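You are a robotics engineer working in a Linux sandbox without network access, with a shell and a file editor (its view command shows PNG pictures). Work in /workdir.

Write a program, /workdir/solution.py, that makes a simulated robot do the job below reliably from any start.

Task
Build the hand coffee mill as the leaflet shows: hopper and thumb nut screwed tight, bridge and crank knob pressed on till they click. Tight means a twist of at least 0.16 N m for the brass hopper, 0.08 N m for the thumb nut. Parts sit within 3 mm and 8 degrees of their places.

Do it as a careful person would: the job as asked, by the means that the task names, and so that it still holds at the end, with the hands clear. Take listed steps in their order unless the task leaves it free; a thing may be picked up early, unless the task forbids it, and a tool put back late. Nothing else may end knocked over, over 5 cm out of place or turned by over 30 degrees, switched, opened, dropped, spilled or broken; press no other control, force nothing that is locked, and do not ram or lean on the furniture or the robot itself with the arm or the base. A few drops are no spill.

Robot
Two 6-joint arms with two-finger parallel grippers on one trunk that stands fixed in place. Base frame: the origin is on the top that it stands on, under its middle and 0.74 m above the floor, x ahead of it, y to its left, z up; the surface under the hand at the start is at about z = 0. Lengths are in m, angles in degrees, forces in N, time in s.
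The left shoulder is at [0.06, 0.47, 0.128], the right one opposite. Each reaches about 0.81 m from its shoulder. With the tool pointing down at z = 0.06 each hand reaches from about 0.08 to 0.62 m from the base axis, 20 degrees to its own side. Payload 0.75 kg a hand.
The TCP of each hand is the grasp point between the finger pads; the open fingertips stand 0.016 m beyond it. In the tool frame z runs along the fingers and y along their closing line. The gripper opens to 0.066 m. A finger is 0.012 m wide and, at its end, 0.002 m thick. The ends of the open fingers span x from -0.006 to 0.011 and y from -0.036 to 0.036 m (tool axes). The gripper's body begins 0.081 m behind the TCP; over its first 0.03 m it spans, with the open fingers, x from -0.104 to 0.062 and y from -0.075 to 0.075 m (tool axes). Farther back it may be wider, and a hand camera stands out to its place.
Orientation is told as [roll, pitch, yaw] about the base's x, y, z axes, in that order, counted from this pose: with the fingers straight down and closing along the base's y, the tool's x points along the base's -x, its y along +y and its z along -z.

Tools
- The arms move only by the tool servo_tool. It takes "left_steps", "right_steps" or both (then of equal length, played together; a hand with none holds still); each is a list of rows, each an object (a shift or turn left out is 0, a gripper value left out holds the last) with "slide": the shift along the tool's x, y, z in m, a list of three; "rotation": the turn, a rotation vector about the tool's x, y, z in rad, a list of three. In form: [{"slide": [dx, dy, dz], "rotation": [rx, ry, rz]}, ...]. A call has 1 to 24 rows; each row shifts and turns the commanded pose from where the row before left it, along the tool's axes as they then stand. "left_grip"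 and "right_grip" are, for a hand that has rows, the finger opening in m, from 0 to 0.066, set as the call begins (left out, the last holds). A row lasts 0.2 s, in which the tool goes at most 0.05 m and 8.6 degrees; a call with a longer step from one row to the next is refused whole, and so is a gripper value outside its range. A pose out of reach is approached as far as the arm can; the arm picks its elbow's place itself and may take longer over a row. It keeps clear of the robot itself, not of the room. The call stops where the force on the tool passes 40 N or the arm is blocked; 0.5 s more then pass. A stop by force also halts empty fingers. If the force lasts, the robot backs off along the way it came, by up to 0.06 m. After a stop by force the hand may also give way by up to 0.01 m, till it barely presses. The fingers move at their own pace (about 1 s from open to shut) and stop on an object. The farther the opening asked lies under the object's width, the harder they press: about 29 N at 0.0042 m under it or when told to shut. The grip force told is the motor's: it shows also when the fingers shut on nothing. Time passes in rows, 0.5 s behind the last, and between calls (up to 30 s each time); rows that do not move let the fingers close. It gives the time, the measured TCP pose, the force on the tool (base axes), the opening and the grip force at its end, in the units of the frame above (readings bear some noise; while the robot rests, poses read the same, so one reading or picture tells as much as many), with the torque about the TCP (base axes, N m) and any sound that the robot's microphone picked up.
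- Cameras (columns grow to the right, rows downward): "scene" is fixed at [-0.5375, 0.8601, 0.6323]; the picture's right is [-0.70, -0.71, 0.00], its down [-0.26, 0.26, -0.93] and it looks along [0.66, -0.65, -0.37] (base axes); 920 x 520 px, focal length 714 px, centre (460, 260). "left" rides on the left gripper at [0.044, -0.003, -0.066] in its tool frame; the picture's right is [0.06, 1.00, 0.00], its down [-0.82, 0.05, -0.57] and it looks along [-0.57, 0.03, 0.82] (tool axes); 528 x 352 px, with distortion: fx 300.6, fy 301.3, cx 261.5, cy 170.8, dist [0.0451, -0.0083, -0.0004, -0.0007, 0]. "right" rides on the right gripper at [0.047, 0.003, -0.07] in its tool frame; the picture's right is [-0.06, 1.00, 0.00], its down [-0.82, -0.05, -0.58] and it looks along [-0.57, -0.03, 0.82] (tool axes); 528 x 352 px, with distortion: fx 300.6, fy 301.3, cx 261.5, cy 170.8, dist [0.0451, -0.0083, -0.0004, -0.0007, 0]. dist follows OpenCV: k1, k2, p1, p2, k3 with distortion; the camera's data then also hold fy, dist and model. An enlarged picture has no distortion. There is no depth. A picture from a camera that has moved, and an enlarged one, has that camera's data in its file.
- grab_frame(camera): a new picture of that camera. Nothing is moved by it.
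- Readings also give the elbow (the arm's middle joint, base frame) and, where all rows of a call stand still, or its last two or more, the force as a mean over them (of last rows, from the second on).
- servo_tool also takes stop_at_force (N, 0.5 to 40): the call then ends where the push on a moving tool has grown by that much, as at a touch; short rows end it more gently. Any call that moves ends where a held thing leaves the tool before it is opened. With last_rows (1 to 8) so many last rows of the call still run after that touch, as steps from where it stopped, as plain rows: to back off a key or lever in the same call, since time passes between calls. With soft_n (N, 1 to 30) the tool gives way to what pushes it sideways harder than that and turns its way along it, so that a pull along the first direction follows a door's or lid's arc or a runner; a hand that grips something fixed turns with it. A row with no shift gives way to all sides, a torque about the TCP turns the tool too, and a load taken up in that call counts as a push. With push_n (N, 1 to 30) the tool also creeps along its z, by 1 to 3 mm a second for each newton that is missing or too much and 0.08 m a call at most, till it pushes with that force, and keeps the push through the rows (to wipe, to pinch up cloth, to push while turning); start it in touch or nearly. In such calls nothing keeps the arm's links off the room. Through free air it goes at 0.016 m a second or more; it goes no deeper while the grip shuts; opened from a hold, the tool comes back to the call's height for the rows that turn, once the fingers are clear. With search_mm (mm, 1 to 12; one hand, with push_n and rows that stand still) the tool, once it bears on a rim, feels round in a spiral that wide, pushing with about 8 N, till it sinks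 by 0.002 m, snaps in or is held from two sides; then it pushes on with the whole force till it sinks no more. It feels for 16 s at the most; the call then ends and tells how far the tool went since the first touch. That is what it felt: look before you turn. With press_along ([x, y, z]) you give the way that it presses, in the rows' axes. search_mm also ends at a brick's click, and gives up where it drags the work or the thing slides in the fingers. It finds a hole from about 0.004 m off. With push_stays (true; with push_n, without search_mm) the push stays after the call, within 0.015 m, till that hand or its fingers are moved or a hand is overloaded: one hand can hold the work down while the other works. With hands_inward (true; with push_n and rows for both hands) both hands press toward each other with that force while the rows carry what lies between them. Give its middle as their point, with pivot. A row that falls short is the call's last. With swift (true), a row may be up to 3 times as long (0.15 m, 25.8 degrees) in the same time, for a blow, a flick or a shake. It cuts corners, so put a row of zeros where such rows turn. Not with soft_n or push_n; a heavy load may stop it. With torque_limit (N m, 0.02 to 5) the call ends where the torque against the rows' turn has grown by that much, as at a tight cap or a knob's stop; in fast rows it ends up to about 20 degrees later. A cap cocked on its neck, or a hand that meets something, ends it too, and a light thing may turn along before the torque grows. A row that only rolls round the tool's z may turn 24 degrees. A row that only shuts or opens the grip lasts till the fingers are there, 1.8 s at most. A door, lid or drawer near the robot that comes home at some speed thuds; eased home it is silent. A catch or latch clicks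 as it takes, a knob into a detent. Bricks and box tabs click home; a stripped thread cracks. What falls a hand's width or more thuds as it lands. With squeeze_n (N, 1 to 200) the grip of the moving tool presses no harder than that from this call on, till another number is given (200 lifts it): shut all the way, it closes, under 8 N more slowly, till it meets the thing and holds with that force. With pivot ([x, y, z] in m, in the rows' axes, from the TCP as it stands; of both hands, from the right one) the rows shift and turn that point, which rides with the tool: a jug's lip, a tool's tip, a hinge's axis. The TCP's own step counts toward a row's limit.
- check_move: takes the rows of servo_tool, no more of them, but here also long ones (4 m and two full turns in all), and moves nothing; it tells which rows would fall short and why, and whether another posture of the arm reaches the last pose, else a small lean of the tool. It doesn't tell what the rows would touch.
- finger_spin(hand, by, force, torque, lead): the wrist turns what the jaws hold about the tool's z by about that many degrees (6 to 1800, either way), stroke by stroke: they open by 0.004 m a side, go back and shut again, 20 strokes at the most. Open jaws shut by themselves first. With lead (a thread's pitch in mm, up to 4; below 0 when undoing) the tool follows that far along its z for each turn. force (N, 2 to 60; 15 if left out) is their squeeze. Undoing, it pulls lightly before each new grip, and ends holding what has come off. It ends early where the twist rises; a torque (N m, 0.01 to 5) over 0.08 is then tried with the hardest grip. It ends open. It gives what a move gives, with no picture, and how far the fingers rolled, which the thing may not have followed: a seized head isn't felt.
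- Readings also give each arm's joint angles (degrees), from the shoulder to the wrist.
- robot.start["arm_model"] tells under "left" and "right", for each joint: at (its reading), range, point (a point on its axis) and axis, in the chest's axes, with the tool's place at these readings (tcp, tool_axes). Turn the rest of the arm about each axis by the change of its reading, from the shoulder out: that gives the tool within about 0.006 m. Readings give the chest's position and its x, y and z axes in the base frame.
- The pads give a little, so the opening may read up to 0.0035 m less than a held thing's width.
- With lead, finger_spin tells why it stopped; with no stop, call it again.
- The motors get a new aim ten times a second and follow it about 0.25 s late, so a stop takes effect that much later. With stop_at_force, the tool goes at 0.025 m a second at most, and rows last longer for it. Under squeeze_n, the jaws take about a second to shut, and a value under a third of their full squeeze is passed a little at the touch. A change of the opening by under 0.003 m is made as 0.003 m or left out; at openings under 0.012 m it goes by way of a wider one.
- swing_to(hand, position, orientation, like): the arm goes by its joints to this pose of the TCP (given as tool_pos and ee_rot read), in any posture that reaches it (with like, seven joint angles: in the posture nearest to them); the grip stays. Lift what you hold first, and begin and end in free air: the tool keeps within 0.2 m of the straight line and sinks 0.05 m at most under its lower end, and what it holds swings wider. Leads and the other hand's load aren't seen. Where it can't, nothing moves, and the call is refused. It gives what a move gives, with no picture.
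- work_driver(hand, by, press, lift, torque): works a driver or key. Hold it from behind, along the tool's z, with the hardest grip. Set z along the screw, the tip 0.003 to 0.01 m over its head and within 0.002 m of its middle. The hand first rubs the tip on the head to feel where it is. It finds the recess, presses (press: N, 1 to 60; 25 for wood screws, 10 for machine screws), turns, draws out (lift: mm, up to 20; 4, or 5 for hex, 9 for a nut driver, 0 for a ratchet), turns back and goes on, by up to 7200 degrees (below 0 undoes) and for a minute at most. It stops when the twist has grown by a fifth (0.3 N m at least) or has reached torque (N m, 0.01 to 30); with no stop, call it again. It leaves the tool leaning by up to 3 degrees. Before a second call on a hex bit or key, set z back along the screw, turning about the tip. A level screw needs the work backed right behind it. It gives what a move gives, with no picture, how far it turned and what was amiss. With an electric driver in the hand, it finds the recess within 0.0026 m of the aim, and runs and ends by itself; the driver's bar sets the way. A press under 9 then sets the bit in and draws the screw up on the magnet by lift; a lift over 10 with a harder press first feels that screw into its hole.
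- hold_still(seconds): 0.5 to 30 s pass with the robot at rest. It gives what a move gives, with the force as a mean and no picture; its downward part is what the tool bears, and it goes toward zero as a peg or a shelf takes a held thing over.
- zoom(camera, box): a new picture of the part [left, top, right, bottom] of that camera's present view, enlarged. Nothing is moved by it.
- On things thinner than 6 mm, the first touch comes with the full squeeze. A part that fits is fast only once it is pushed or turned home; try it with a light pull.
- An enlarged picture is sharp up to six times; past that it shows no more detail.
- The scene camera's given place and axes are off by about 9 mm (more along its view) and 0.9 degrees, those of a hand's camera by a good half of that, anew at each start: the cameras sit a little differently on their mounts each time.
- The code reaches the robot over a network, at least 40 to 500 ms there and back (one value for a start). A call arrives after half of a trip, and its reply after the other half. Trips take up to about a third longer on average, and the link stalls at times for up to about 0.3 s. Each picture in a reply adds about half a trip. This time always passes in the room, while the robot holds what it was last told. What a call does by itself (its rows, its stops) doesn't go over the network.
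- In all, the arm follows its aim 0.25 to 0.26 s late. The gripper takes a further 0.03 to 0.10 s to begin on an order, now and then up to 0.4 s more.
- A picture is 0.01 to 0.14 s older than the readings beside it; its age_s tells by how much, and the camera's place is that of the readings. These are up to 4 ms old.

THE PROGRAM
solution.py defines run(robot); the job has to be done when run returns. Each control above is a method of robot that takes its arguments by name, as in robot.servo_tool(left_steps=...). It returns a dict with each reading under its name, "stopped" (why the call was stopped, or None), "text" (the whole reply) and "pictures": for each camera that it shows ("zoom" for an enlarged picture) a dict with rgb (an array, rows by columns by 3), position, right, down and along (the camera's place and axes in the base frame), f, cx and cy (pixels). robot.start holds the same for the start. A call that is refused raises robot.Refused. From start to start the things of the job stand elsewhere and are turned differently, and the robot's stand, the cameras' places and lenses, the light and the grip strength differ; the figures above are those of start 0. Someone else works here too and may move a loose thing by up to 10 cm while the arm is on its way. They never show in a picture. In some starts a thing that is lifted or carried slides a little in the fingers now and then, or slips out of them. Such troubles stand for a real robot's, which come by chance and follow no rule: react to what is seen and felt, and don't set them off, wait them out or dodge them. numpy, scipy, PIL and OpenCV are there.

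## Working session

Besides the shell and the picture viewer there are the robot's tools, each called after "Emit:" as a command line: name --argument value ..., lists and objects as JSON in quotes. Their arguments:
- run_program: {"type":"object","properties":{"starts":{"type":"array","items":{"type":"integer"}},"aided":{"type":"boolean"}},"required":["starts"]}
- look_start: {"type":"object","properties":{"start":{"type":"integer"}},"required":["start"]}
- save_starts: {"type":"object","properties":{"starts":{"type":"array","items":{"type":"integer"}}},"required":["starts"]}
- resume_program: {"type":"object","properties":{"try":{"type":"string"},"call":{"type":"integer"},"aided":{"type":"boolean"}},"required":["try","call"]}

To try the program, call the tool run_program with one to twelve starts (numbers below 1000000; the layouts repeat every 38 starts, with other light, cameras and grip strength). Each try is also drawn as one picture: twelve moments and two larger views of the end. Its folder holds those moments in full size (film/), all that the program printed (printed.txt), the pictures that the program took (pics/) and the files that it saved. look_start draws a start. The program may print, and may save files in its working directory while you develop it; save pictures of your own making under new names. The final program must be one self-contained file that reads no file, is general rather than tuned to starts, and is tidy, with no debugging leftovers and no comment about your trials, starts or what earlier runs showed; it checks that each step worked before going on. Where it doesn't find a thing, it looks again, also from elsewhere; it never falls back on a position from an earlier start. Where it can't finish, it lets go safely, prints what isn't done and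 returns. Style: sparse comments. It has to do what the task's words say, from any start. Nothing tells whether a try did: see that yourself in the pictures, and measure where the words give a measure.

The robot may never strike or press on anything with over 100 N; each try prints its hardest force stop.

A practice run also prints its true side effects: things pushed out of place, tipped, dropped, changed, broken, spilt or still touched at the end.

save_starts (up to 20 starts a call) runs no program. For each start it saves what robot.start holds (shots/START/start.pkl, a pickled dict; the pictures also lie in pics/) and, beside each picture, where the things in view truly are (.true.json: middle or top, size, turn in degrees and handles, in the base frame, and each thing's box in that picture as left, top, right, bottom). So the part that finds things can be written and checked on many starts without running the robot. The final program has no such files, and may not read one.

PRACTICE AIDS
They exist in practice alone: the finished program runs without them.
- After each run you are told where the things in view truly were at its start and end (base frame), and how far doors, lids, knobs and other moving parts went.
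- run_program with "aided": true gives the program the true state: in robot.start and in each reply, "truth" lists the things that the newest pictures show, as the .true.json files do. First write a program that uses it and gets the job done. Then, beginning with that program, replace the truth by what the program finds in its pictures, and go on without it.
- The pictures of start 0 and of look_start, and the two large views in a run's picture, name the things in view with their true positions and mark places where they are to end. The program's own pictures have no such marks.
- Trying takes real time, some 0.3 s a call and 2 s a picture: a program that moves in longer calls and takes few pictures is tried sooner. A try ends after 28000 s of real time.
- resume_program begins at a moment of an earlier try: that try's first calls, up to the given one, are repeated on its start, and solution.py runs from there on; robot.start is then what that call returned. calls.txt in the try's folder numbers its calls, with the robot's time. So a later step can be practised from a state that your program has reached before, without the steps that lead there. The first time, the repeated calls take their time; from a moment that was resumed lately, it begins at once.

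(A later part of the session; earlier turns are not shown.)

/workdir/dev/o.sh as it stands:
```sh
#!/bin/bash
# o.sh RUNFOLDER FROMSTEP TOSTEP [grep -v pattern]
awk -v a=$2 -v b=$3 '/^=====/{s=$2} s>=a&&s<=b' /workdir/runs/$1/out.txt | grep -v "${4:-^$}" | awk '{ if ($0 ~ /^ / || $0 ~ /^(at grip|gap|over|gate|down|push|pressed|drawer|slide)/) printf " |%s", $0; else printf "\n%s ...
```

Emit:
run_program --starts '[94,95,97,98,99,101,102,104,105,106,107,111]' --aided true

```text
start 94: the program ran to its end; ended at 2142 s after 1043 calls; force stops 0; side effects: none; picture: runs/049_start94/film.png
truly, at the start (base frame, m): mill case middle [0.362, -0.011, 0.045], turned -168.0 degrees; grounds drawer middle [0.304, 0.399, 0.027], turned 91.0 degrees; ball bearing middle [0.296, 0.261, 0.013], turned -88.0 degrees; ball bearing middle [0.211, 0.3, 0.009], turned -46.0 degrees; spindle middle [0.441, 0.348, 0.074], turned -88.0 degrees; cone burr middle [0.385, 0.256, 0.019], turned 153.0 degrees; ring burr middle [0.514, 0.23, 0.019], turned -97.0 degrees; hopper lid middle [0.117, -0.302, 0.006], turned 168.0 degrees; crank middle [0.336, -0.306, 0.022], turned 48.0 degrees; brass hopper middle [0.431, 0.118, 0.037], turned -110.0 degrees; bearing bridge middle [0.273, -0.154, 0.015], turned 109.0 degrees; thumb nut middle [0.489, -0.182, 0.017], turned 7.0 degrees; crank knob middle [0.321, -0.41, 0.025], turned -5.0 degrees; burr board middle [0.359, 0.261, 0.017], turned -88.0 degrees; crank board middle [0.366, -0.283, 0.008], turned -87.0 degrees; mill leaflet middle [0.63, -0.275, 0.133], turned -90.0 degrees
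truly, at the end (base frame, m): mill case middle [0.187, -0.002, 0.045], turned 89.0 degrees; grounds drawer middle [0.203, -0.002, 0.034], turned 90.0 degrees; ball bearing middle [0.188, -0.003, 0.151], turned 131.0 degrees; cone burr middle [0.188, -0.003, 0.096], turned -25.0 degrees; ring burr middle [0.187, -0.003, 0.093], turned 91.0 degrees; hopper lid middle [0.188, -0.003, 0.156], turned -150.0 degrees; spacer middle [0.188, -0.003, 0.166], turned 66.0 degrees; crank middle [0.188, 0.036, 0.181], turned 90.0 degrees; brass hopper middle [0.187, -0.002, 0.111], turned -130.0 degrees; bearing bridge middle [0.187, -0.002, 0.143], turned 65.0 degrees; thumb nut middle [0.188, -0.002, 0.186], turned -83.0 degrees; crank knob middle [0.188, 0.076, 0.191], turned 26.0 degrees; crank board middle [0.366, -0.283, 0.008], turned -87.0 degrees; burr board middle [0.359, 0.261, 0.017], turned -88.0 degrees; mill leaflet middle [0.63, -0.275, 0.133], turned -90.0 degrees
truly, parts that move: tasting box lid flap turns from 90 (shut) to 0 (open) degrees: 0 at the start, 0 to 0 on the way, 0 at the end
The mill is built. 1043 4349

start 95: the program ran to its end; ended at 1898 s after 909 calls; force stops 0; side effects: none; picture: runs/049_start95/film.png
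truly, at the start (base frame, m): mill case middle [0.441, -0.068, 0.045], turned -1.0 degrees; grounds drawer middle [0.298, 0.387, 0.029], turned -170.0 degrees; ball bearing middle [0.264, 0.186, 0.013], turned -166.0 degrees; ball bearing middle [0.271, 0.256, 0.013], turned 80.0 degrees; spindle middle [0.441, 0.392, 0.074], turned -76.0 degrees; cone burr middle [0.359, 0.268, 0.019], turned -76.0 degrees; ring burr middle [0.465, 0.283, 0.022], turned -67.0 degrees; hopper lid middle [0.247, -0.273, 0.015], turned -135.0 degrees; spacer middle [0.247, -0.344, 0.013], turned -143.0 degrees; crank middle [0.461, -0.262, 0.022], turned -133.0 degrees; brass hopper middle [0.493, 0.19, 0.04], turned 170.0 degrees; bearing bridge middle [0.19, -0.376, 0.007], turned 56.0 degrees; thumb nut middle [0.324, -0.18, 0.017], turned -36.0 degrees; crank knob middle [0.483, -0.358, 0.025], turned 16.0 degrees; crank board middle [0.372, -0.298, 0.008], turned -88.0 degrees; burr board middle [0.379, 0.289, 0.017], turned -76.0 degrees
truly, at the end (base frame, m): mill case middle [0.197, 0.001, 0.045], turned 89.0 degrees; grounds drawer middle [0.214, 0.001, 0.034], turned 89.0 degrees; spindle middle [0.197, 0.001, 0.124], turned -159.0 degrees; cone burr middle [0.198, 0.001, 0.096], turned -162.0 degrees; ring burr middle [0.198, 0.001, 0.093], turned -118.0 degrees; hopper lid middle [0.197, 0.001, 0.156], turned -165.0 degrees; spacer middle [0.197, 0.001, 0.165], turned -93.0 degrees; crank middle [0.199, 0.04, 0.181], turned 86.0 degrees; brass hopper middle [0.197, 0.001, 0.111], turned 104.0 degrees; bearing bridge middle [0.197, 0.001, 0.143], turned -175.0 degrees; thumb nut middle [0.196, 0.002, 0.186], turned -5.0 degrees; crank knob middle [0.202, 0.08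, 0.19], turned 36.0 degrees; crank board middle [0.372, -0.298, 0.008], turned -88.0 degrees; burr board middle [0.379, 0.289, 0.017], turned -76.0 degrees; mill leaflet middle [0.63, -0.275, 0.133], turned -90.0 degrees
The mill is built. 909 3878

start 97: the program ran to its end; ended at 2159 s after 1014 calls; force stops 0; side effects: none; picture: runs/049_start97/film.png
truly, at the start (base frame, m): mill case middle [0.424, -0.013, 0.045], turned 76.0 degrees; grounds drawer middle [0.181, 0.138, 0.025], turned -36.0 degrees; ball bearing middle [0.303, 0.271, 0.013], turned 97.0 degrees; ball bearing middle [0.213, 0.363, 0.009], turned -66.0 degrees; spindle middle [0.445, 0.345, 0.074], turned -90.0 degrees; cone burr middle [0.329, 0.145, 0.019], turned 170.0 degrees; ring burr middle [0.511, 0.118, 0.018], turned -26.0 degrees; hopper lid middle [0.27, -0.261, 0.015], turned -151.0 degrees; spacer middle [0.264, -0.414, 0.013], turned 96.0 degrees; crank middle [0.41, -0.415, 0.022], turned -169.0 degrees; brass hopper middle [0.476, 0.232, 0.04], turned -94.0 degrees; bearing bridge middle [0.169, -0.157, 0.007], turned 164.0 degrees; thumb nut middle [0.471, -0.338, 0.017], turned 19.0 degrees; crank knob middle [0.387, -0.21, 0.025], turned -158.0 degrees; crank board middle [0.336, -0.306, 0.008], turned -98.0 degrees; burr board middle [0.36, 0.26, 0.017], turned -90.0 degrees
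truly, at the end (base frame, m): mill case middle [0.191, 0.007, 0.045], turned 90.0 degrees; spindle middle [0.191, 0.006, 0.124], turned 147.0 degrees; cone burr middle [0.191, 0.007, 0.096], turned 92.0 degrees; ring burr middle [0.191, 0.006, 0.093], turned -49.0 degrees; hopper lid middle [0.191, 0.007, 0.156], turned 169.0 degrees; spacer middle [0.191, 0.006, 0.166], turned 156.0 degrees; crank middle [0.194, 0.045, 0.181], turned 86.0 degrees; brass hopper middle [0.191, 0.007, 0.111], turned -138.0 degrees; bearing bridge middle [0.191, 0.007, 0.143], turned 93.0 degrees; thumb nut middle [0.191, 0.006, 0.186], turned 14.0 degrees; crank knob middle [0.196, 0.084, 0.191], turned -149.0 degrees; crank board middle [0.336, -0.306, 0.008], turned -98.0 degrees; burr board middle [0.36, 0.26, 0.017], turned -90.0 degrees; mill leaflet middle [0.614, -0.241, 0.133], turned -91.0 degrees
The mill is built. 1014 4421

start 98: the program ran to its end; ended at 1793 s after 909 calls; force stops 0; side effects: none; picture: runs/049_start98/film.png
truly, at the start (base frame, m): mill case middle [0.35, -0.006, 0.045], turned -146.0 degrees; grounds drawer middle [0.26, 0.397, 0.029], turned 128.0 degrees; ball bearing middle [0.266, 0.314, 0.013], turned 10.0 degrees; ball bearing middle [0.226, 0.153, 0.01], turned 30.0 degrees; spindle middle [0.408, 0.377, 0.074], turned -89.0 degrees; cone burr middle [0.415, 0.154, 0.016], turned 32.0 degrees; ring burr middle [0.343, 0.168, 0.022], turned -160.0 degrees; hopper lid middle [0.257, -0.394, 0.015], turned 91.0 degrees; spacer middle [0.247, -0.231, 0.013], turned 101.0 degrees; brass hopper middle [0.364, 0.285, 0.04], turned -138.0 degrees; bearing bridge middle [0.157, -0.219, 0.007], turned -123.0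 degrees; thumb nut middle [0.323, -0.198, 0.017], turned -118.0 degrees; crank knob middle [0.432, -0.173, 0.025], turned -128.0 degrees; crank board middle [0.36, -0.29, 0.008], turned -90.0 degrees; burr board middle [0.325, 0.29, 0.017], turned -89.0 degrees; mill leaflet middle [0.623, -0.258, 0.133], turned -91.0 degrees
truly, at the end (base frame, m): mill case middle [0.195, -0.003, 0.045], turned 85.0 degrees; grounds drawer middle [0.211, -0.005, 0.034], turned 85.0 degrees; ball bearing middle [0.195, -0.003, 0.151], turned -162.0 degrees; cone burr middle [0.195, -0.003, 0.096], turned -92.0 degrees; ring burr middle [0.195, -0.003, 0.093], turned 164.0 degrees; hopper lid middle [0.195, -0.003, 0.156], turned 142.0 degrees; spacer middle [0.195, -0.003, 0.165], turned 69.0 degrees; crank middle [0.199, 0.036, 0.181], turned 82.0 degrees; brass hopper middle [0.195, -0.003, 0.111], turned -167.0 degrees; bearing bridge middle [0.195, -0.003, 0.143], turned -57.0 degrees; thumb nut middle [0.194, -0.002, 0.186], turned 145.0 degrees; crank knob middle [0.205, 0.076, 0.19], turned -104.0 degrees; burr board middle [0.325, 0.29, 0.017], turned -89.0 degrees; crank board middle [0.36, -0.29, 0.008], turned -90.0 degrees; mill leaflet middle [0.623, -0.258, 0.133], turned -91.0 degrees
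The mill is built. 909 3644

start 99: the program ran to its end; ended at 1738 s after 866 calls; force stops 1, the hardest at 40 N; side effects: none; picture: runs/049_start99/film.png
truly, at the start (base frame, m): mill case middle [0.425, -0.018, 0.045], turned -96.0 degrees; grounds drawer middle [0.236, 0.317, 0.029], turned 97.0 degrees; ball bearing middle [0.209, 0.16, 0.004], turned 120.0 degrees; ball bearing middle [0.253, 0.205, 0.013], turned -177.0 degrees; spindle middle [0.445, 0.345, 0.074], turned -90.0 degrees; cone burr middle [0.408, 0.339, 0.019], turned -89.0 degrees; ring burr middle [0.369, 0.402, 0.019], turned -58.0 degrees; hopper lid middle [0.265, -0.269, 0.015], turned -11.0 degrees; spacer middle [0.166, -0.214, 0.004], turned 108.0 degrees; crank middle [0.482, -0.207, 0.022], turned -89.0 degrees; brass hopper middle [0.515, 0.349, 0.037], turned 29.0 degrees; bearing bridge middle [0.055, -0.304, 0.007], turned -168.0 degrees; thumb nut middle [0.37, -0.382, 0.017], turned -45.0 degrees; crank knob middle [0.431, -0.393, 0.025], turned -53.0 degrees; burr board middle [0.36, 0.26, 0.017], turned -90.0 degrees; crank board middle [0.352, -0.315, 0.008], turned -89.0 degrees
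truly, at the end (base frame, m): mill case middle [0.19, -0.002, 0.045], turned 85.0 degrees; grounds drawer middle [0.206, -0.004, 0.034], turned 85.0 degrees; ring burr middle [0.19, -0.002, 0.093], turned -146.0 degrees; hopper lid middle [0.19, -0.002, 0.156], turned 50.0 degrees; spacer middle [0.189, -0.002, 0.165], turned 109.0 degrees; crank middle [0.193, 0.038, 0.181], turned 85.0 degrees; brass hopper middle [0.19, -0.002, 0.111], turned -25.0 degrees; bearing bridge middle [0.19, -0.002, 0.143], turned 119.0 degrees; thumb nut middle [0.19, -0.001, 0.186], turned 18.0 degrees; crank knob middle [0.197, 0.077, 0.19], turned -10.0 degrees; crank board middle [0.352, -0.315, 0.008], turned -89.0 degrees; burr board middle [0.36, 0.26, 0.017], turned -90.0 degrees; mill leaflet middle [0.614, -0.241, 0.133], turned -92.0 degrees
Trouble: the right arm stopped in row 24 (right hand): the held thing left the tool.
The mill is built. 866 3645

start 101: the program ran to its end; ended at 2094 s after 1097 calls; force stops 0; side effects: none; picture: runs/049_start101/film.png
truly, at the start (base frame, m): mill case middle [0.336, -0.012, 0.045], turned 118.0 degrees; grounds drawer middle [0.194, 0.28, 0.025], turned 84.0 degrees; ball bearing middle [0.238, 0.212, 0.013], turned -29.0 degrees; ball bearing middle [0.305, 0.249, 0.013], turned -13.0 degrees; cone burr middle [0.369, 0.266, 0.019], turned 77.0 degrees; ring burr middle [0.509, 0.116, 0.02], turned -111.0 degrees; hopper lid middle [0.296, -0.354, 0.015], turned -123.0 degrees; spacer middle [0.242, -0.263, 0.013], turned 134.0 degrees; crank middle [0.372, -0.269, 0.022], turned -169.0 degrees; brass hopper middle [0.37, 0.142, 0.04], turned -138.0 degrees; bearing bridge middle [0.09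, -0.208, 0.007], turned -35.0 degrees; thumb nut middle [0.46, -0.327, 0.017], turned 62.0 degrees; crank knob middle [0.403, -0.332, 0.025], turned 176.0 degrees; crank board middle [0.367, -0.332, 0.008], turned -95.0 degrees; burr board middle [0.375, 0.245, 0.017], turned -88.0 degrees; mill leaflet middle [0.63, -0.275, 0.133], turned -90.0 degrees
truly, at the end (base frame, m): mill case middle [0.196, 0.002, 0.045], turned 79.0 degrees; grounds drawer middle [0.212, -0.002, 0.034], turned 79.0 degrees; ball bearing middle [0.196, 0.001, 0.08], turned -122.0 degrees; ball bearing middle [0.196, 0.002, 0.151], turned -104.0 degrees; cone burr middle [0.196, 0.002, 0.096], turned -37.0 degrees; ring burr middle [0.197, 0.002, 0.093], turned 102.0 degrees; hopper lid middle [0.196, 0.002, 0.156], turned -10.0 degrees; spacer middle [0.196, 0.002, 0.166], turned 171.0 degrees; crank middle [0.205, 0.04, 0.181], turned 76.0 degrees; brass hopper middle [0.196, 0.002, 0.111], turned -180.0 degrees; bearing bridge middle [0.196, 0.002, 0.143], turned -106.0 degrees; thumb nut middle [0.196, 0.003, 0.186], turned 52.0 degrees; crank knob middle [0.214, 0.079, 0.19], turned -157.0 degrees; crank board middle [0.367, -0.332, 0.008], turned -95.0 degrees; burr board middle [0.375, 0.245, 0.017], turned -88.0 degrees; mill leaflet middle [0.63, -0.275, 0.133], turned -90.0 degrees
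The mill is built. 1097 4657

start 102: the program ran to its end; ended at 1836 s after 904 calls; force stops 0; side effects: none; picture: runs/049_start102/film.png
truly, at the start (base frame, m): mill case middle [0.385, -0.058, 0.045], turned 77.0 degrees; grounds drawer middle [0.228, 0.363, 0.029], turned 62.0 degrees; ball bearing middle [0.065, 0.188, 0.004], turned 57.0 degrees; ball bearing middle [0.14, 0.153, 0.004], turned -103.0 degrees; spindle middle [0.446, 0.363, 0.074], turned -90.0 degrees; cone burr middle [0.319, 0.349, 0.019], turned 73.0 degrees; ring burr middle [0.334, 0.159, 0.022], turned 161.0 degrees; hopper lid middle [0.297, -0.259, 0.015], turned 146.0 degrees; spacer middle [0.154, -0.292, 0.004], turned -33.0 degrees; crank middle [0.365, -0.229, 0.029], turned -90.0 degrees; brass hopper middle [0.518, 0.222, 0.037], turned 134.0 degrees; bearing bridge middle [0.119, -0.152, 0.007], turned -43.0 degrees; thumb nut middle [0.462, -0.268, 0.017], turned -145.0 degrees; crank knob middle [0.383, -0.394, 0.025], turned 157.0 degrees; crank board middle [0.36, -0.29, 0.008], turned -90.0 degrees; burr board middle [0.361, 0.278, 0.017], turned -90.0 degrees
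truly, at the end (base frame, m): mill case middle [0.198, 0.007, 0.045], turned 88.0 degrees; spindle middle [0.198, 0.008, 0.124], turned -157.0 degrees; cone burr middle [0.198, 0.008, 0.096], turned 7.0 degrees; ring burr middle [0.199, 0.007, 0.093], turned 133.0 degrees; hopper lid middle [0.198, 0.008, 0.156], turned 99.0 degrees; spacer middle [0.198, 0.008, 0.165], turned -39.0 degrees; crank middle [0.199, 0.047, 0.18], turned 88.0 degrees; brass hopper middle [0.198, 0.007, 0.111], turned -49.0 degrees; bearing bridge middle [0.198, 0.007, 0.143], turned -115.0 degrees; thumb nut middle [0.198, 0.009, 0.186], turned -164.0 degrees; crank knob middle [0.201, 0.087, 0.189], turned 177.0 degrees; crank board middle [0.36, -0.29, 0.008], turned -90.0 degrees; burr board middle [0.36, 0.278, 0.017], turned -90.0 degrees; mill leaflet middle [0.619, -0.209, 0.133], turned -92.0 degrees
The mill is built. 904 3851

start 104: the program ran to its end; ended at 2081 s after 1013 calls; force stops 0; side effects: none; picture: runs/049_start104/film.png
truly, at the start (base frame, m): mill case middle [0.338, -0.001, 0.045], turned 163.0 degrees; grounds drawer middle [0.246, 0.329, 0.029], turned -122.0 degrees; ball bearing middle [0.169, 0.192, 0.004], turned -96.0 degrees; ball bearing middle [0.268, 0.244, 0.013], turned 135.0 degrees; spindle middle [0.445, 0.345, 0.074], turned -90.0 degrees; ring burr middle [0.361, 0.287, 0.022], turned -119.0 degrees; hopper lid middle [0.224, -0.247, 0.014], turned 98.0 degrees; spacer middle [0.17, -0.167, 0.004], turned -41.0 degrees; crank middle [0.394, -0.293, 0.022], turned 50.0 degrees; brass hopper middle [0.411, 0.163, 0.04], turned -2.0 degrees; bearing bridge middle [0.265, -0.382, 0.016], turned 57.0 degrees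; thumb nut middle [0.475, -0.352, 0.017], turned -118.0 degrees; crank knob middle [0.357, -0.377, 0.025], turned 71.0 degrees; burr board middle [0.36, 0.26, 0.017], turned -90.0 degrees; crank board middle [0.366, -0.285, 0.008], turned -92.0 degrees; mill leaflet middle [0.628, -0.338, 0.133], turned -90.0 degrees
truly, at the end (base frame, m): mill case middle [0.198, 0.004, 0.045], turned 91.0 degrees; grounds drawer middle [0.214, 0.004, 0.034], turned 91.0 degrees; spindle middle [0.197, 0.004, 0.124], turned 97.0 degrees; ring burr middle [0.198, 0.004, 0.093], turned -170.0 degrees; hopper lid middle [0.197, 0.004, 0.156], turned 116.0 degrees; spacer middle [0.197, 0.004, 0.166], turned -64.0 degrees; crank middle [0.197, 0.042, 0.181], turned 91.0 degrees; brass hopper middle [0.198, 0.004, 0.111], turned -30.0 degrees; bearing bridge middle [0.198, 0.004, 0.143], turned 57.0 degrees; thumb nut middle [0.197, 0.004, 0.186], turned -180.0 degrees; crank knob middle [0.196, 0.082, 0.191], turned 111.0 degrees; crank board middle [0.366, -0.285, 0.008], turned -92.0 degrees; burr board middle [0.36, 0.26, 0.017], turned -90.0 degrees; mill leaflet middle [0.628, -0.338, 0.133], turned -90.0 degrees
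The mill is built. 1013 4256

start 105: the program ran to its end; ended at 1919 s after 947 calls; force stops 0; side effects: none; picture: runs/049_start105/film.png
truly, at the start (base frame, m): mill case middle [0.334, -0.015, 0.045], turned -62.0 degrees; grounds drawer middle [0.277, 0.364, 0.026], turned -164.0 degrees; ball bearing middle [0.295, 0.239, 0.013], turned 96.0 degrees; ball bearing middle [0.125, 0.136, 0.004], turned -17.0 degrees; spindle middle [0.446, 0.302, 0.074], turned -89.0 degrees; ring burr middle [0.499, 0.283, 0.022], turned -58.0 degrees; hopper lid middle [0.091, -0.326, 0.006], turned -79.0 degrees; spacer middle [0.294, -0.282, 0.013], turned -73.0 degrees; crank middle [0.47, -0.315, 0.022], turned -148.0 degrees; brass hopper middle [0.489, 0.145, 0.04], turned -31.0 degrees; bearing bridge middle [0.216, -0.296, 0.014], turned -33.0 degrees; thumb nut middle [0.436, -0.383, 0.017], turned 41.0 degrees; crank knob middle [0.471, -0.214, 0.025], turned -75.0 degrees; crank board middle [0.365, -0.283, 0.008], turned -90.0 degrees; burr board middle [0.362, 0.216, 0.017], turned -89.0 degrees; mill leaflet middle [0.63, -0.275, 0.133], turned -90.0 degrees
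truly, at the end (base frame, m): mill case middle [0.186, 0.001, 0.045], turned 88.0 degrees; grounds drawer middle [0.203, 0.001, 0.034], turned 89.0 degrees; ball bearing middle [0.186, 0.001, 0.151], turned -56.0 degrees; ring burr middle [0.186, 0.0, 0.093], turned -111.0 degrees; hopper lid middle [0.187, 0.001, 0.156], turned -165.0 degrees; spacer middle [0.187, 0.001, 0.165], turned -57.0 degrees; crank middle [0.188, 0.04, 0.181], turned 87.0 degrees; brass hopper middle [0.186, 0.001, 0.111], turned -87.0 degrees; bearing bridge middle [0.186, 0.001, 0.143], turned 35.0 degrees; thumb nut middle [0.186, 0.001, 0.186], turned -6.0 degrees; crank knob middle [0.19, 0.08, 0.191], turned -69.0 degrees; crank board middle [0.365, -0.283, 0.008], turned -90.0 degrees; burr board middle [0.362, 0.216, 0.017], turned -89.0 degrees; mill leaflet middle [0.63, -0.275, 0.133], turned -90.0 degrees
Trouble: the left arm stopped in row 7 (left hand): the held thing left the tool.
Trouble: the left arm stopped in row 6 (left hand): the held thing left the tool.
The mill is built. 947 3868

start 106: the program ran to its end; ended at 2108 s after 872 calls; force stops 0; side effects: none; picture: runs/049_start106/film.png
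truly, at the start (base frame, m): mill case middle [0.375, 0.003, 0.045], turned 96.0 degrees; grounds drawer middle [0.204, 0.346, 0.029], turned -130.0 degrees; ball bearing middle [0.218, 0.235, 0.013], turned 69.0 degrees; ball bearing middle [0.141, 0.256, 0.004], turned -42.0 degrees; spindle middle [0.426, 0.333, 0.074], turned -87.0 degrees; cone burr middle [0.363, 0.37, 0.019], turned 179.0 degrees; ring burr middle [0.329, 0.135, 0.022], turned -113.0 degrees; hopper lid middle [0.103, -0.307, 0.006], turned -77.0 degrees; spacer middle [0.18, -0.322, 0.004], turned 22.0 degrees; crank middle [0.397, -0.175, 0.024], turned -110.0 degrees; brass hopper middle [0.498, 0.163, 0.039], turned -136.0 degrees; bearing bridge middle [0.128, -0.19, 0.007], turned -61.0 degrees; thumb nut middle [0.491, -0.299, 0.017], turned 156.0 degrees; crank knob middle [0.499, -0.248, 0.025], turned -153.0 degrees; burr board middle [0.345, 0.244, 0.017], turned -87.0 degrees; crank board middle [0.368, -0.296, 0.008], turned -91.0 degrees
truly, at the end (base frame, m): mill case middle [0.19, -0.001, 0.045], turned 81.0 degrees; grounds drawer middle [0.206, -0.004, 0.034], turned 81.0 degrees; spindle middle [0.189, -0.001, 0.124], turned -163.0 degrees; cone burr middle [0.189, -0.001, 0.096], turned 90.0 degrees; ring burr middle [0.19, -0.001, 0.093], turned -153.0 degrees; hopper lid middle [0.189, -0.001, 0.156], turned 7.0 degrees; spacer middle [0.189, -0.001, 0.165], turned 52.0 degrees; crank middle [0.197, 0.037, 0.181], turned 79.0 degrees; brass hopper middle [0.19, -0.001, 0.111], turned 170.0 degrees; bearing bridge middle [0.19, -0.001, 0.143], turned 1.0 degrees; thumb nut middle [0.189, -0.001, 0.186], turned 176.0 degrees; crank knob middle [0.204, 0.077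, 0.191], turned -134.0 degrees; crank board middle [0.368, -0.296, 0.008], turned -91.0 degrees; burr board middle [0.345, 0.244, 0.017], turned -87.0 degrees; mill leaflet middle [0.631, -0.244, 0.133], turned -90.0 degrees
Trouble: the left arm stopped in row 7 (left hand): the held thing left the tool.
The mill is built. 872 4248

start 107: the program ran to its end; ended at 2425 s after 1301 calls; force stops 1, the hardest at 51 N; side effects: none; picture: runs/049_start107/film.png
truly, at the start (base frame, m): mill case middle [0.333, -0.035, 0.045], turned -168.0 degrees; grounds drawer middle [0.194, 0.302, 0.025], turned 140.0 degrees; ball bearing middle [0.192, 0.198, 0.004], turned 179.0 degrees; ball bearing middle [0.243, 0.127, 0.01], turned 65.0 degrees; spindle middle [0.454, 0.356, 0.074], turned -86.0 degrees; cone burr middle [0.391, 0.274, 0.019], turned -112.0 degrees; ring burr middle [0.34, 0.206, 0.022], turned -31.0 degrees; hopper lid middle [0.081, -0.247, 0.006], turned -168.0 degrees; spacer middle [0.283, -0.293, 0.013], turned -84.0 degrees; crank middle [0.376, -0.22, 0.028], turned -145.0 degrees; brass hopper middle [0.487, 0.27, 0.04], turned 53.0 degrees; bearing bridge middle [0.263, -0.185, 0.016], turned -65.0 degrees; thumb nut middle [0.34, -0.3, 0.017], turned -126.0 degrees; crank knob middle [0.379, -0.384, 0.025], turned -54.0 degrees; crank board middle [0.362, -0.299, 0.008], turned -89.0 degrees; burr board middle [0.375, 0.265, 0.017], turned -86.0 degrees
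truly, at the end (base frame, m): mill case middle [0.193, 0.003, 0.045], turned 91.0 degrees; cone burr middle [0.193, 0.002, 0.096], turned 162.0 degrees; ring burr middle [0.194, 0.002, 0.093], turned -61.0 degrees; hopper lid middle [0.193, 0.002, 0.156], turned 121.0 degrees; spacer middle [0.193, 0.002, 0.165], turned -59.0 degrees; crank middle [0.195, 0.042, 0.181], turned 88.0 degrees; brass hopper middle [0.193, 0.003, 0.111], turned 4.0 degrees; bearing bridge middle [0.193, 0.003, 0.143], turned 16.0 degrees; thumb nut middle [0.193, 0.003, 0.186], turned -160.0 degrees; crank knob middle [0.196, 0.082, 0.19], turned -22.0 degrees; crank board middle [0.362, -0.299, 0.008], turned -89.0 degrees; burr board middle [0.375, 0.265, 0.017], turned -86.0 degrees; mill leaflet middle [0.628, -0.273, 0.133], turned -90.0 degrees
Trouble: the left arm stopped in row 4 (left hand): the force on the tool passed its limit at 51 N (the readings are from after the stop).
Trouble: a pose is out of reach of the left arm.
The mill is built. 1301 5270

start 111: the program ran to its end; ended at 2126 s after 1086 calls; force stops 0; side effects: none; picture: runs/049_start111/film.png
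truly, at the start (base frame, m): mill case middle [0.368, -0.008, 0.045], turned 3.0 degrees; grounds drawer middle [0.218, 0.369, 0.029], turned -97.0 degrees; ball bearing middle [0.205, 0.274, 0.013], turned -75.0 degrees; ball bearing middle [0.135, 0.149, 0.004], turned 124.0 degrees; spindle middle [0.42, 0.383, 0.074], turned -95.0 degrees; cone burr middle [0.45, 0.297, 0.019], turned 128.0 degrees; ring burr middle [0.37, 0.313, 0.022], turned -109.0 degrees; hopper lid middle [0.032, -0.314, 0.006], turned -65.0 degrees; spacer middle [0.09, -0.158, 0.004], turned 101.0 degrees; crank middle [0.371, -0.14, 0.019], turned 132.0 degrees; brass hopper middle [0.384, 0.156, 0.038], turned -144.0 degrees; bearing bridge middle [0.249, -0.189, 0.016], turned 99.0 degrees; thumb nut middle [0.301, -0.324, 0.017], turned 0.0 degrees; crank knob middle [0.305, -0.284, 0.025], turned 91.0 degrees; crank board middle [0.315, -0.29, 0.008], turned -89.0 degrees; burr board middle [0.328, 0.305, 0.017], turned -95.0 degrees
truly, at the end (base frame, m): mill case middle [0.197, 0.0, 0.045], turned 89.0 degrees; grounds drawer middle [0.214, -0.001, 0.034], turned 89.0 degrees; cone burr middle [0.197, 0.0, 0.096], turned -58.0 degrees; ring burr middle [0.197, -0.001, 0.093], turned -159.0 degrees; hopper lid middle [0.197, 0.0, 0.156], turned -156.0 degrees; spacer middle [0.197, 0.001, 0.165], turned 96.0 degrees; crank middle [0.199, 0.04, 0.181], turned 87.0 degrees; brass hopper middle [0.197, 0.0, 0.111], turned -172.0 degrees; bearing bridge middle [0.197, 0.0, 0.143], turned 178.0 degrees; thumb nut middle [0.197, 0.001, 0.186], turned -119.0 degrees; crank knob middle [0.2, 0.08, 0.19], turned 96.0 degrees; burr board middle [0.328, 0.305, 0.017], turned -95.0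 degrees; crank board middle [0.315, -0.29, 0.008], turned -89.0 degrees; mill leaflet middle [0.58, -0.275, 0.133], turned -90.0 degrees
Trouble: the right arm stopped in row 10 (right hand): the held thing left the tool.
Trouble: the drawer does not go into its opening.
The mill is built. 1086 4359
```

```bash
cd /workdir; cp -r src /workdir/src_049; for s in 94 95 97 98 99 101 102 104 105 106 107 111; do echo "--- $s $(awk '/^=====/{s=$2} /^!!/{printf "[step %s call %s] ", s,$2}' runs/049_start$s/out.txt)"; awk '/^=====/{s=$2} s==8||s==14' runs/049_start$s/out.txt | grep -E "^(stroke|  twist|=====)" | awk '/^=====/{printf "%s\n",l; l=""} /^stroke/{l=sprintf(" s%s %s q%s tw%s idle%s", $2,substr($3,1,1),$4,$5,$7)} /twist/{l=l " " $3} END{print l}' | tr '\n' '|' | cut -c1-300; echo; grep -h "^pinch" runs/049_start$s/out.txt | tr '\n' ' '; grep "^pressed" runs/049_start$s/out.txt | awk '{printf "%s:%s ", substr($2,1,4), $NF}'; echo; done
```

```text
--- 94 [step 16 call 1043] 
| s3 T q146.2 tw-0.41 idle0.111 0.44| s7 T q-132.6 tw-0.161 idle0.126 0.185 0.144 0.138 0.147 0.110 0.110 0.092 0.084 0.093 0.133 0.044 0.099 0.159 0.171 0.180 0.210 0.34|

pinch 39.2 True bear:-0.119 spin:7.0 spin:0.56 cone:0.84 ring:0.096 brid:0.077 bear:0.28 lid:0.154 spac:-0.233 cran:0.176 thum:-0.66 
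--- 95 [step 16 call 909] 
| s2 T q53.8 tw-0.44 idle0.099 0.43| s6 F q160.0 tw0.30 idle0.092|

pinch 39.0 True bear:0.47 spin:7.5 spin:7.3 spin:7.2 spin:0.60 cone:0.74 ring:0.51 brid:-0.74 bear:0.151 lid:-0.55 spac:-0.046 cran:0.193 thum:-0.61 
--- 97 [step 16 call 1014] 
| s3 T q151.1 tw-0.42 idle0.110 0.36 0.40| s7 T q-139.0 tw-0.112 idle0.056 0.33|

pinch 39.2 True bear:0.057 spin:7.1 spin:0.000 cone:0.48 ring:0.78 brid:-0.55 bear:3.1 bear:2.30 bear:0.098 lid:-0.152 spac:-0.162 cran:-0.008 thum:-0.59 
--- 98 [step 16 call 909] 
| s2 T q74.0 tw-0.37 idle0.111 0.42| s7 T q-110.8 tw-0.119 idle0.088 0.131 0.150 0.151 0.141 0.142 0.122 0.122 0.112 0.132 0.083 0.119 0.150 0.180 0.180 0.167 0.169 0.231 0.230 0.201 0.249|

pinch 39.1 True bear:0.244 spin:7.6 spin:0.78 cone:0.43 ring:0.67 brid:-0.006 bear:3.2 bear:0.86 lid:0.32 spac:-0.015 cran:0.84 thum:-0.60 
--- 99 [step 2 call 122] [step 16 call 866] 
| s2 T q71.8 tw-0.44 idle0.138 0.43| s6 F q159.1 tw0.26 idle0.112|

pinch 39.3 True bear:0.52 spin:1.13 cone:0.80 ring:1.12 brid:-0.155 bear:3.7 bear:3.4 bear:1.09 lid:-0.176 spac:0.46 cran:0.60 thum:-0.116 
--- 101 [step 16 call 1097] 
| s5 T q153.8 tw-0.29 idle0.085 0.42| s7 T q-138.4 tw-0.149 idle0.102 0.208 0.175 0.32|

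pinch 39.1 True bear:-0.061 spin:7.2 spin:0.013 cone:0.130 ring:-0.202 brid:0.127 bear:0.46 lid:0.52 spac:0.083 cran:-0.066 thum:-1.13 
--- 102 [step 16 call 904] 
| s2 T q72.1 tw-0.40 idle0.086 0.41| s6 F q159.1 tw0.43 idle0.125|

pinch 39.1 True bear:-0.044 spin:7.1 spin:6.8 spin:7.0 spin:0.30 cone:0.26 ring:0.47 brid:0.25 bear:2.72 bear:0.234 lid:0.46 spac:-0.51 cran:0.34 thum:-0.83 
--- 104 [step 16 call 1013] 
| s3 T q153.8 tw-0.40 idle0.093 0.35 0.41| s7 T q-136.8 tw-0.119 idle0.079 0.148 0.146 0.097 0.121 0.132 0.062 0.051 0.106 0.038 0.080 0.139 0.157 0.209|

pinch 39.0 True bear:-0.065 spin:0.70 cone:-0.130 ring:0.044 brid:-1.02 bear:0.189 lid:-0.023 spac:-0.60 cran:0.089 thum:-0.63 
--- 105 [step 8 call 421] [step 8 call 437] [step 16 call 947] 
| s2 T q64.0 tw-0.39 idle0.101 0.37 0.40| s7 T q-139.3 tw-0.162 idle0.083 0.110 0.164 0.133 0.133 0.112 0.093 0.075 0.102 0.073 0.070 0.133 0.136 0.146 0.206 0.213|

pinch 39.3 True bear:0.230 spin:0.43 cone:0.056 ring:0.46 brid:0.130 bear:0.28 lid:0.42 spac:-0.065 cran:0.28 thum:-0.74 
--- 106 [step 3 call 168] [step 16 call 872] 
| s2 T q59.6 tw-0.46 idle0.113 0.225 0.41| s6 T q142.2 tw-0.119 idle0.122 0.30|

pinch 39.1 True bear:0.39 spin:0.50 cone:0.89 ring:1.68 brid:0.58 bear:3.1 bear:2.38 bear:0.79 lid:-0.021 spac:0.41 cran:0.62 thum:-0.71 
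--- 107 [step 4 call 258] [step 6 call 398] [step 16 call 1301] 
| s6 T q151.5 tw-0.47 idle0.012 0.39| s7 T q-137.6 tw-0.109 idle0.071 0.25|

pinch 39.1 True bear:0.214 spin:0.99 cone:0.55 ring:1.45 brid:-0.111 bear:3.7 bear:0.72 lid:0.29 spac:-0.031 cran:0.49 thum:-0.27 
--- 111 [step 2 call 125] [step 3 call 255] [step 16 call 1086] 
| s2 T q60.6 tw-0.40 idle0.095 0.25 0.25 0.223 0.25 0.220 0.210 0.215 0.195 0.187 0.219 0.176 0.217 0.153 0.205 0.233 0.214 0.172 0.203 0.206 0.194 0.144 0.159 0.153 0.161 0.161 0.170 0.193 0.182 0.206 0.142 0.161 0.202 0.170 0.142 0.162 0.183 0.190 0.183 0.162 0.162 0.130 0.120 0.150 0.145 0.190 0.

pinch 39.1 True bear:0.45 spin:10.2 spin:7.3 spin:7.2 spin:7.2 spin:0.224 cone:0.70 ring:0.108 brid:0.55 bear:3.4 bear:2.58 bear:0.88 lid:0.34 spac:-0.175 cran:0.245 thum:-0.71 
```

```bash
cd /workdir && for s in 94 95 97 98 99 101 102 104 105 106 107 111; do echo "$s $(awk '/^=====/{s=$2} s==5' runs/049_start$s/out.txt | grep -E '^(gate|push|pressed)' | awk '/^gate/{printf "g%s ",$4} /^push/{printf "%d:%s(%d) ",$2,$3,$4} /^pressed/{printf "| "}' | cut -c1-330)"; done; for s in 94 95 97 98 99 101 102 104 105 106 107 111; do echo "$s $(grep '^gate' runs/049_start$s/out.txt | awk '$3>0{printf "%s#%s:%s ",$2,$3,$4}')"; done
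```

```text
94 g-3.2 7:47.6(5) 7:47.3(6) 14:42.6(14) 14:42.5(13) 21:37.6(20) 21:34.4(18) 21:25.6(17) 21:23.3(21) 21:17.4(17) 21:17.4(18) 26:7.1(19) 26:7.1(30) 7:7.2(12) 7:7.2(7) 14:7.0(17) 21:7.0(21) 26:7.0(24) | 7:1.88(2) 7:0.67(11) 7:0.78(9) 14:0.67(15) 22:0.56(22) | 
95 g-3.3 7:45.2(14) 7:44.8(9) 14:40.0(14) 14:39.8(19) 21:28.9(13) 21:24.7(16) 21:12.1(15) 21:8.1(15) 21:7.9(19) 26:7.9(30) 7:7.7(2) 7:7.8(11) 14:7.7(17) 21:7.5(19) 26:7.5(22) | 7:7.3(13) 7:7.2(13) 14:7.5(14) 22:7.3(22) 27:7.3(26) | 7:7.8(7) 7:7.5(9) 15:7.5(17) 23:7.2(22) 28:7.2(27) | 8:0.97(8) 8:0.77(10) 16:0.41(16) 24:0.60(23) | 
97 g-1.58 g-2.31 7:74.8(13) 7:73.3(5) 7:72.8(4) 14:70.3(14) 14:65.8(12) 14:65.5(12) 21:57.1(16) 21:53.9(18) 21:41.6(11) 21:38.8(18) 21:29.7(17) 21:26.0(17) 21:13.2(16) 21:10.5(21) 21:7.2(20) 21:7.2(20) 26:7.2(27) 7:6.8(3) 7:6.9(6) 14:6.8(14) 21:7.1(20) 26:7.1(23) | 7:2.92(3) 7:1.30(12) 7:0.073(8) 7:0.074(12) 14:0.097(14) 22:0.000(2
98 g-3.5 7:46.9(5) 14:43.0(9) 14:42.0(8) 21:31.0(13) 21:25.6(20) 21:14.1(9) 21:7.6(14) 21:7.6(22) 26:7.5(29) 7:7.7(6) 7:7.7(8) 14:7.7(16) 21:7.7(19) 26:7.6(25) | 7:1.33(4) 7:1.18(8) 14:0.88(14) 22:0.78(20) | 
99 g-3.2 7:44.7(7) 7:43.9(9) 14:39.8(10) 14:39.7(15) 21:25.7(10) 21:23.1(19) 21:9.4(9) 21:7.6(19) 21:7.6(21) 26:7.5(30) 7:5.6(2) 7:1.47(4) 7:1.27(8) 14:1.19(16) 21:1.13(22) | 
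101 g-3.2 7:47.2(8) 14:43.4(10) 14:41.2(10) 14:37.7(10) 14:37.6(12) 21:24.9(9) 21:22.6(19) 21:22.5(22) 26:10.2(19) 26:7.2(27) 26:7.2(25) 7:7.1(3) 7:7.3(8) 14:7.4(14) 21:7.4(22) 26:7.2(23) | 7:6.7(4) 7:6.5(11) 14:0.60(9) 14:0.098(12) 22:0.013(21) | 
102 g-3.4 7:48.6(12) 14:43.9(7) 14:43.8(13) 21:36.3(16) 21:30.7(17) 21:19.7(16) 21:14.4(16) 21:8.7(21) 21:8.3(22) 26:8.2(27) 7:8.3(4) 7:8.0(7) 14:7.6(14) 21:7.3(20) 26:7.1(24) | 7:7.6(4) 7:7.4(7) 14:7.0(18) 22:6.9(21) 27:6.8(26) | 7:7.4(13) 7:7.3(10) 15:7.2(18) 23:7.1(25) 28:7.0(30) | 8:1.92(2) 8:0.68(8) 8:0.57(9) 16:0.46(15) 24:0.3
104 g-3.3 7:47.4(13) 14:44.3(17) 14:40.3(15) 14:35.7(14) 14:31.3(14) 14:31.2(15) 21:21.3(15) 21:18.3(17) 21:16.4(19) 21:16.3(23) 26:16.2(27) 7:16.1(15) 14:16.1(14) 22:11.4(22) 22:6.7(16) 22:4.8(23) 22:3.7(24) 27:3.4(27) 7:2.42(5) 7:2.04(13) 14:0.67(12) 14:0.75(15) 21:0.70(23) | 
105 g-4.5 7:45.9(13) 14:41.6(12) 14:41.5(15) 21:31.5(16) 21:26.2(13) 21:25.0(23) 26:19.1(22) 26:13.6(23) 26:8.4(20) 26:3.9(24) 26:2.43(24) 7:0.73(4) 7:0.73(9) 14:0.63(14) 21:0.43(19) | 
106 g-4.7 7:45.9(6) 14:40.9(8) 14:40.8(11) 21:30.1(10) 21:25.9(16) 21:25.5(23) 26:14.8(16) 26:12.7(20) 26:5.2(22) 26:4.1(25) 7:1.16(4) 7:0.91(9) 14:0.65(13) 21:0.50(19) | 
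107 g-3.9 7:48.2(6) 14:46.2(17) 14:45.8(12) 21:35.8(18) 21:31.6(17) 21:27.1(18) 21:23.0(18) 21:18.6(16) 21:15.9(21) 21:14.5(19) 21:11.7(17) 21:7.1(16) 21:4.8(19) 21:4.1(19) 26:4.0(23) 7:4.2(4) 7:3.7(9) 14:1.57(15) 14:1.48(12) 21:0.99(17) | 
111 g-2.68 7:46.5(10) 7:44.9(10) 7:45.0(3) 14:42.0(10) 14:41.8(15) 21:30.4(12) 21:25.0(16) 21:21.9(20) 21:21.5(21) 26:17.2(21) 26:17.1(26) 7:17.2(10) 14:17.0(16) 22:16.0(25) 27:15.6(26) 7:15.9(10) 15:15.8(20) 23:15.7(26) 28:15.3(34) 8:16.0(14) 16:15.8(18) 24:15.7(30) 8:15.4(14) 16:15.2(19) 25:14.8(30) 7:15.2(10) 7:15.1(7) 14:14.0(12
94 
95 0.178#1:-6.3 
97 0.084#1:-2.31 0.178#1:-0.31 0.178#2:-5.5 
98 
99 0.090#1:0.063 0.090#2:-0.115 0.090#3:-0.229 0.090#4:-0.214 0.090#5:-3.7 
101 
102 0.195#1:-10.6 
104 0.189#1:-4.3 
105 
106 0.142#1:-2.92 0.178#1:-5.6 
107 
111 0.090#1:-6.2 
```

```bash
cd /workdir && awk '/^=====/{s=$2} s==8' runs/049_start111/out.txt | grep -E "^(stroke|  twist|TRUE| built)" | awk '/^stroke/{printf "\n%s\n",$0} /twist/{printf " %s:%s/%s",$2,$3,$4} /^TRUE|built/{printf "\n%s",$0}' | cut -c1-1100; echo; echo ---107; W=700 dev/o.sh 049_start107 4 4; W=600 dev/o.sh 049_start107 6 6;  awk '/^=====/{s=$2} s==8' runs/049_start107/out.txt | grep -E "^(stroke|gate|down)"
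```

```text
stroke 0 False -159.8 0.131 idle 0.095 59.6 [0.0 0.1 -2.8]

stroke 1 False -159.8 0.172 idle 0.101 59.6 [0.5 0.2 -1.9]

stroke 2 True 60.6 -0.40 idle 0.095 59.4 [0.6 0.4 -3.2]
 60.7:0.25/59.4 60.7:0.25/59.4 60.6:0.223/59.4 60.6:0.25/59.4 60.7:0.220/59.4 60.6:0.210/59.4 60.6:0.215/59.4 60.6:0.195/59.4 60.6:0.187/59.4 60.6:0.219/59.4 60.6:0.176/59.4 60.6:0.217/59.4 60.6:0.153/59.4 60.6:0.205/59.4 60.6:0.233/59.4 60.6:0.214/59.4 60.6:0.172/59.4 60.6:0.203/59.4 60.6:0.206/59.4 60.6:0.194/59.4 60.6:0.144/59.4 60.6:0.159/59.4 60.6:0.153/59.4 60.6:0.161/59.4 60.6:0.161/59.4 60.6:0.170/59.4 60.6:0.193/59.4 60.6:0.182/59.4 60.6:0.206/59.4 60.6:0.142/59.4 60.6:0.161/59.4 60.6:0.202/59.4 60.6:0.170/59.4 60.6:0.142/59.4 60.6:0.162/59.4 60.6:0.183/59.4 60.6:0.190/59.4 60.6:0.183/59.4 60.6:0.162/59.4 60.6:0.162/59.4 60.6:0.130/59.4 60.6:0.120/59.4 60.6:0.150/59.4 60.6:0.145/59.4 60.6:0.190/59.4 60.6:0.171/59.4 60.6:0.142/59.4 60.6:0.183/59.4 60.6:0.143/59.4 60.6:0.143/59.4 60.6:0.152/59.4 60.6:0.179/59.4 60.6:0.164/59.4 60.6:0.119/59.4 60.6:0.151/59.4 60.5:0.131/59.4 60.5:0.170/59.4 60.4:0.149/59.4 60.4:0.46/59.4
 built#649 hopper 0.65 168 [-0.1 -0.4 -6.6 -0.5 -0.3 0.0]
TRUE case [197.0 0.0] y89 t0 z0..90 | drawer [17.0 0.0] y89 t0 z14..54 | spindle [0.00 0.00] y-142 t0 z59..188 | burr [0.00 0.00] y76 t0 z86..106 | burr [1.00 -1.00] y-159 t0 z80..106 | hopper [0.00 0.00] y-172 t0 z80..142

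---107

===== 4 the lower bearing call 247 t 820 | see#249 bearing 0.86 | see#251 bearing 0.83 
examined bearing 0.83 0.39 2 bearing [249.5 123.1 9.0] 46.4
grip bearing inf False
grip bearing 40.9 (35.0 0.034 [66.4 23.8 94.0 -10.2 76.3 95.9])
grip bearing 40.9 (35.0 0.034 [66.4 23.8 94.0 -10.2 76.3 95.9]) | see#253 bearing 0.92 117 [-1.5 0.1 -0.6 0.3 0.0 0.3]
!! 258 Trouble: the left arm stopped in row 4 (left hand): the force on the tool passed its limit at 51 N (the readings are from after the stop). | see#262 bearing 0.85 | see#264 bearing 0.82 
examined bearing 0.82 0.40 2 bearing [249.4 122.9 8.7] 46.4
grip bearing inf False
grip bearing 40.7 (25.0 0.034 [74.3 17.8 106.0 -26.6 64.4 137.3])
grip bearing 40.7 (25.0 0.034 [74.3 17.8 106.0 -26.6 64.4 137.3]) | see#266 bearing 0.95 95 [-1.9 -0.4 -0.7 0.1 0.2 0.3] |at grip [0.43 -0.71 -0.47] |gap 20.0 | held#276 bearing 0.94 86 [0.44 0.48 0.27 0.67 -0.41 0.37]
grip bearing 0.58 (0.00 0.034 [87.3 8.7 117.2 -0.9 56.0 18.4])
grip bearing 0.61 (0.00 0.034 [19.4 3.3 122.5 -1.0 56.1 -19.5])
grip bearing 0.29 (0.00 0.034 [77.2 7.7 118.6 -1.0 55.5 -6.7])
grip bearing 0.26 (0.000 0.034 [34.4 -1.1 128.1 -0.9 54.9 5.5]) | see#286 bearing 0.92 
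examined bearing 0.92 0.74 1 bearing [302.0 304.7 13.0] 179.6
grip bearing 0.131 (0.00 0.034 [34.3 -0.8 127.7 -0.9 54.9 0.4]) | see#288 bearing 0.86 118 [0.06 0.04 -0.33 -0.04 -0.07 -0.00] |at grip [0.61 0.48 0.93] |gap 20.3 | held#296 bearing 0.93 102 [-1.8 0.9 0.1 0.2 0.4 0.0] | see#299 mill 0.83 215 [1.9 -1.7 0.5 0.0 0 -2.0] | held#300 bearing 0.93 102 [0.00 -0.00 0.02 -0.04 -0.01 -0.00] |over 0.080 [0.3 0.4 2.6 0 -0.1 0.0] |gate 0.080 0 -2.08 |down 0.075 2.91 |push 7.0 0.191 3.9 |push 7.0 0.119 14.2 |push 14.0 0.219 15.0 |push 21.0 0.214 24.8 |pressed bearing 0.214
TRUE case [193.0 2.0] y90 t0 z0..90 | bearing [0.00 0.00] y-80 t0 z76..84

===== 6 the cone burr call 370 t 1061 | see#372 cone burr 0.76 
examined cone burr 0.76 0 1 cone burr [397.7 271.4 18.9] 0.249
grip cone burr 0.205 (0.00 0.040 [30.4 14.4 104.8 -1.0 62.7 -3.5]) | see#374 cone burr 0.77 125 [-0.27 -0.15 -0.30 -0.01 -0.16 -0.00] |at grip [0.46 -0.26 0.11] |gap 26.7 | held#381 cone burr 0.81 99 [-0.28 0.05 0.06 0.10 -0.06 0.00] | see#384 mill 0.73 282 [0.18 0.35 0.01 0.01 -0.06 0.11] | held#385 cone burr 0.83 99 [-0.02 0.00 -0.02 0.01 0.07 0.00] | built#386 spindle 0.66 146 [0.36 -0.73 -0.09 0.12 -0.10 0.00] |over 0.189 [-0.5 0.5 5.3 -0.3 -0.1 0.0] |gate 0.189 0 -1.58 | see#396 mill 0.73 292 [0.17 -0.21 -0.26 0.00 0.03 -0.01] | held#397 cone burr 0.88 77 [0.7 -1.2 0.5 -18.1 -10.6 0.3] | 
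!! 398 Trouble: a pose is out of reach of the left arm.
grip cone burr 0.182 (0.00 0.040 [26.5 5.2 117.9 -0.9 58.7 2.6])
grip cone burr 0.221 (0.00 0.040 [84.8 5.5 119.6 -1.0 56.8 -4.1])
grip cone burr 0.131 (0.00 0.040 [34.4 -2.2 127.3 -0.9 56.7 0.5])
grip cone burr 0.29 (0.00 0.040 [86.8 -4.6 132.3 -1.0 54.1 -7.1]) | see#409 cone burr 0.71 
examined cone burr 0.71 0.224 1 cone burr [301.3 305.9 19.1] 0.27
grip cone burr 0.123 (0.00 0.040 [34.1 -2.1 127.2 -0.9 56.7 0.2]) | see#411 cone burr 0.78 124 [0.04 -0.02 -0.20 0.06 -0.09 0.00] |at grip [-0.37 0.05 0.23] |gap 26.1 | held#421 cone burr 0.80 95 [-0.57 0.17 -0.02 -0.04 -0.01 -0.00] | see#424 mill 0.69 234 [-0.23 0.36 0.15 -0.04 0.01 0.11] | held#425 cone burr 0.84 95 [-0.01 -0.01 -0.02 -0.03 0.07 -0.00] | built#426 spindle 0.84 138 [0 -0.2 0.0 1.3 1.2 0.0] |over 0.189 [-1.09 -0.92 1.18 -0.15 -0.02 -0.09] |gate 0.189 0 -4.0 |down 0.160 0.44 |down 0.138 2.03 |down 0.115 -0.93 |down 0.093 3.9 |push 7.0 5.1 6.4 |push 7.0 0.83 6.7 |push 7.0 0.74 1
TRUE case [193.0 2.0] y90 t0 z0..90 | drawer [16.0 0.0] y90 t0 z14..54 | bearing [0.00 0.00] y-84 t0 z76..84 | spindle [1.0 -2.0] y-145 t2 z59..189 | burr [1.00 -1.00] y-132 t2 z85..107
gate 0.090 0 -2.90
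down 0.085 2.10
stroke 0 False -159.9 0.136 idle 0.058 59.7 [-1.0 -0.3 -1.8]
stroke 1 False -159.9 0.118 idle 0.093 58.6 [-0.9 -0.2 -2.6]
stroke 2 True 67.5 -0.40 idle 0.093 58.6 [-2.2 0.2 -1.3]
stroke 3 True 152.6 -0.41 idle 0.090 58.6 [-1.6 -1.7 0.1]
stroke 4 True 149.8 -0.35 idle 0.070 58.9 [-1.5 -1.9 1.6]
stroke 5 True 150.6 -0.42 idle 0.079 58.6 [-1.1 -1.0 -2.5]
stroke 6 True 151.5 -0.47 idle 0.012 58.6 [-1.06 -1.27 0.50]
```

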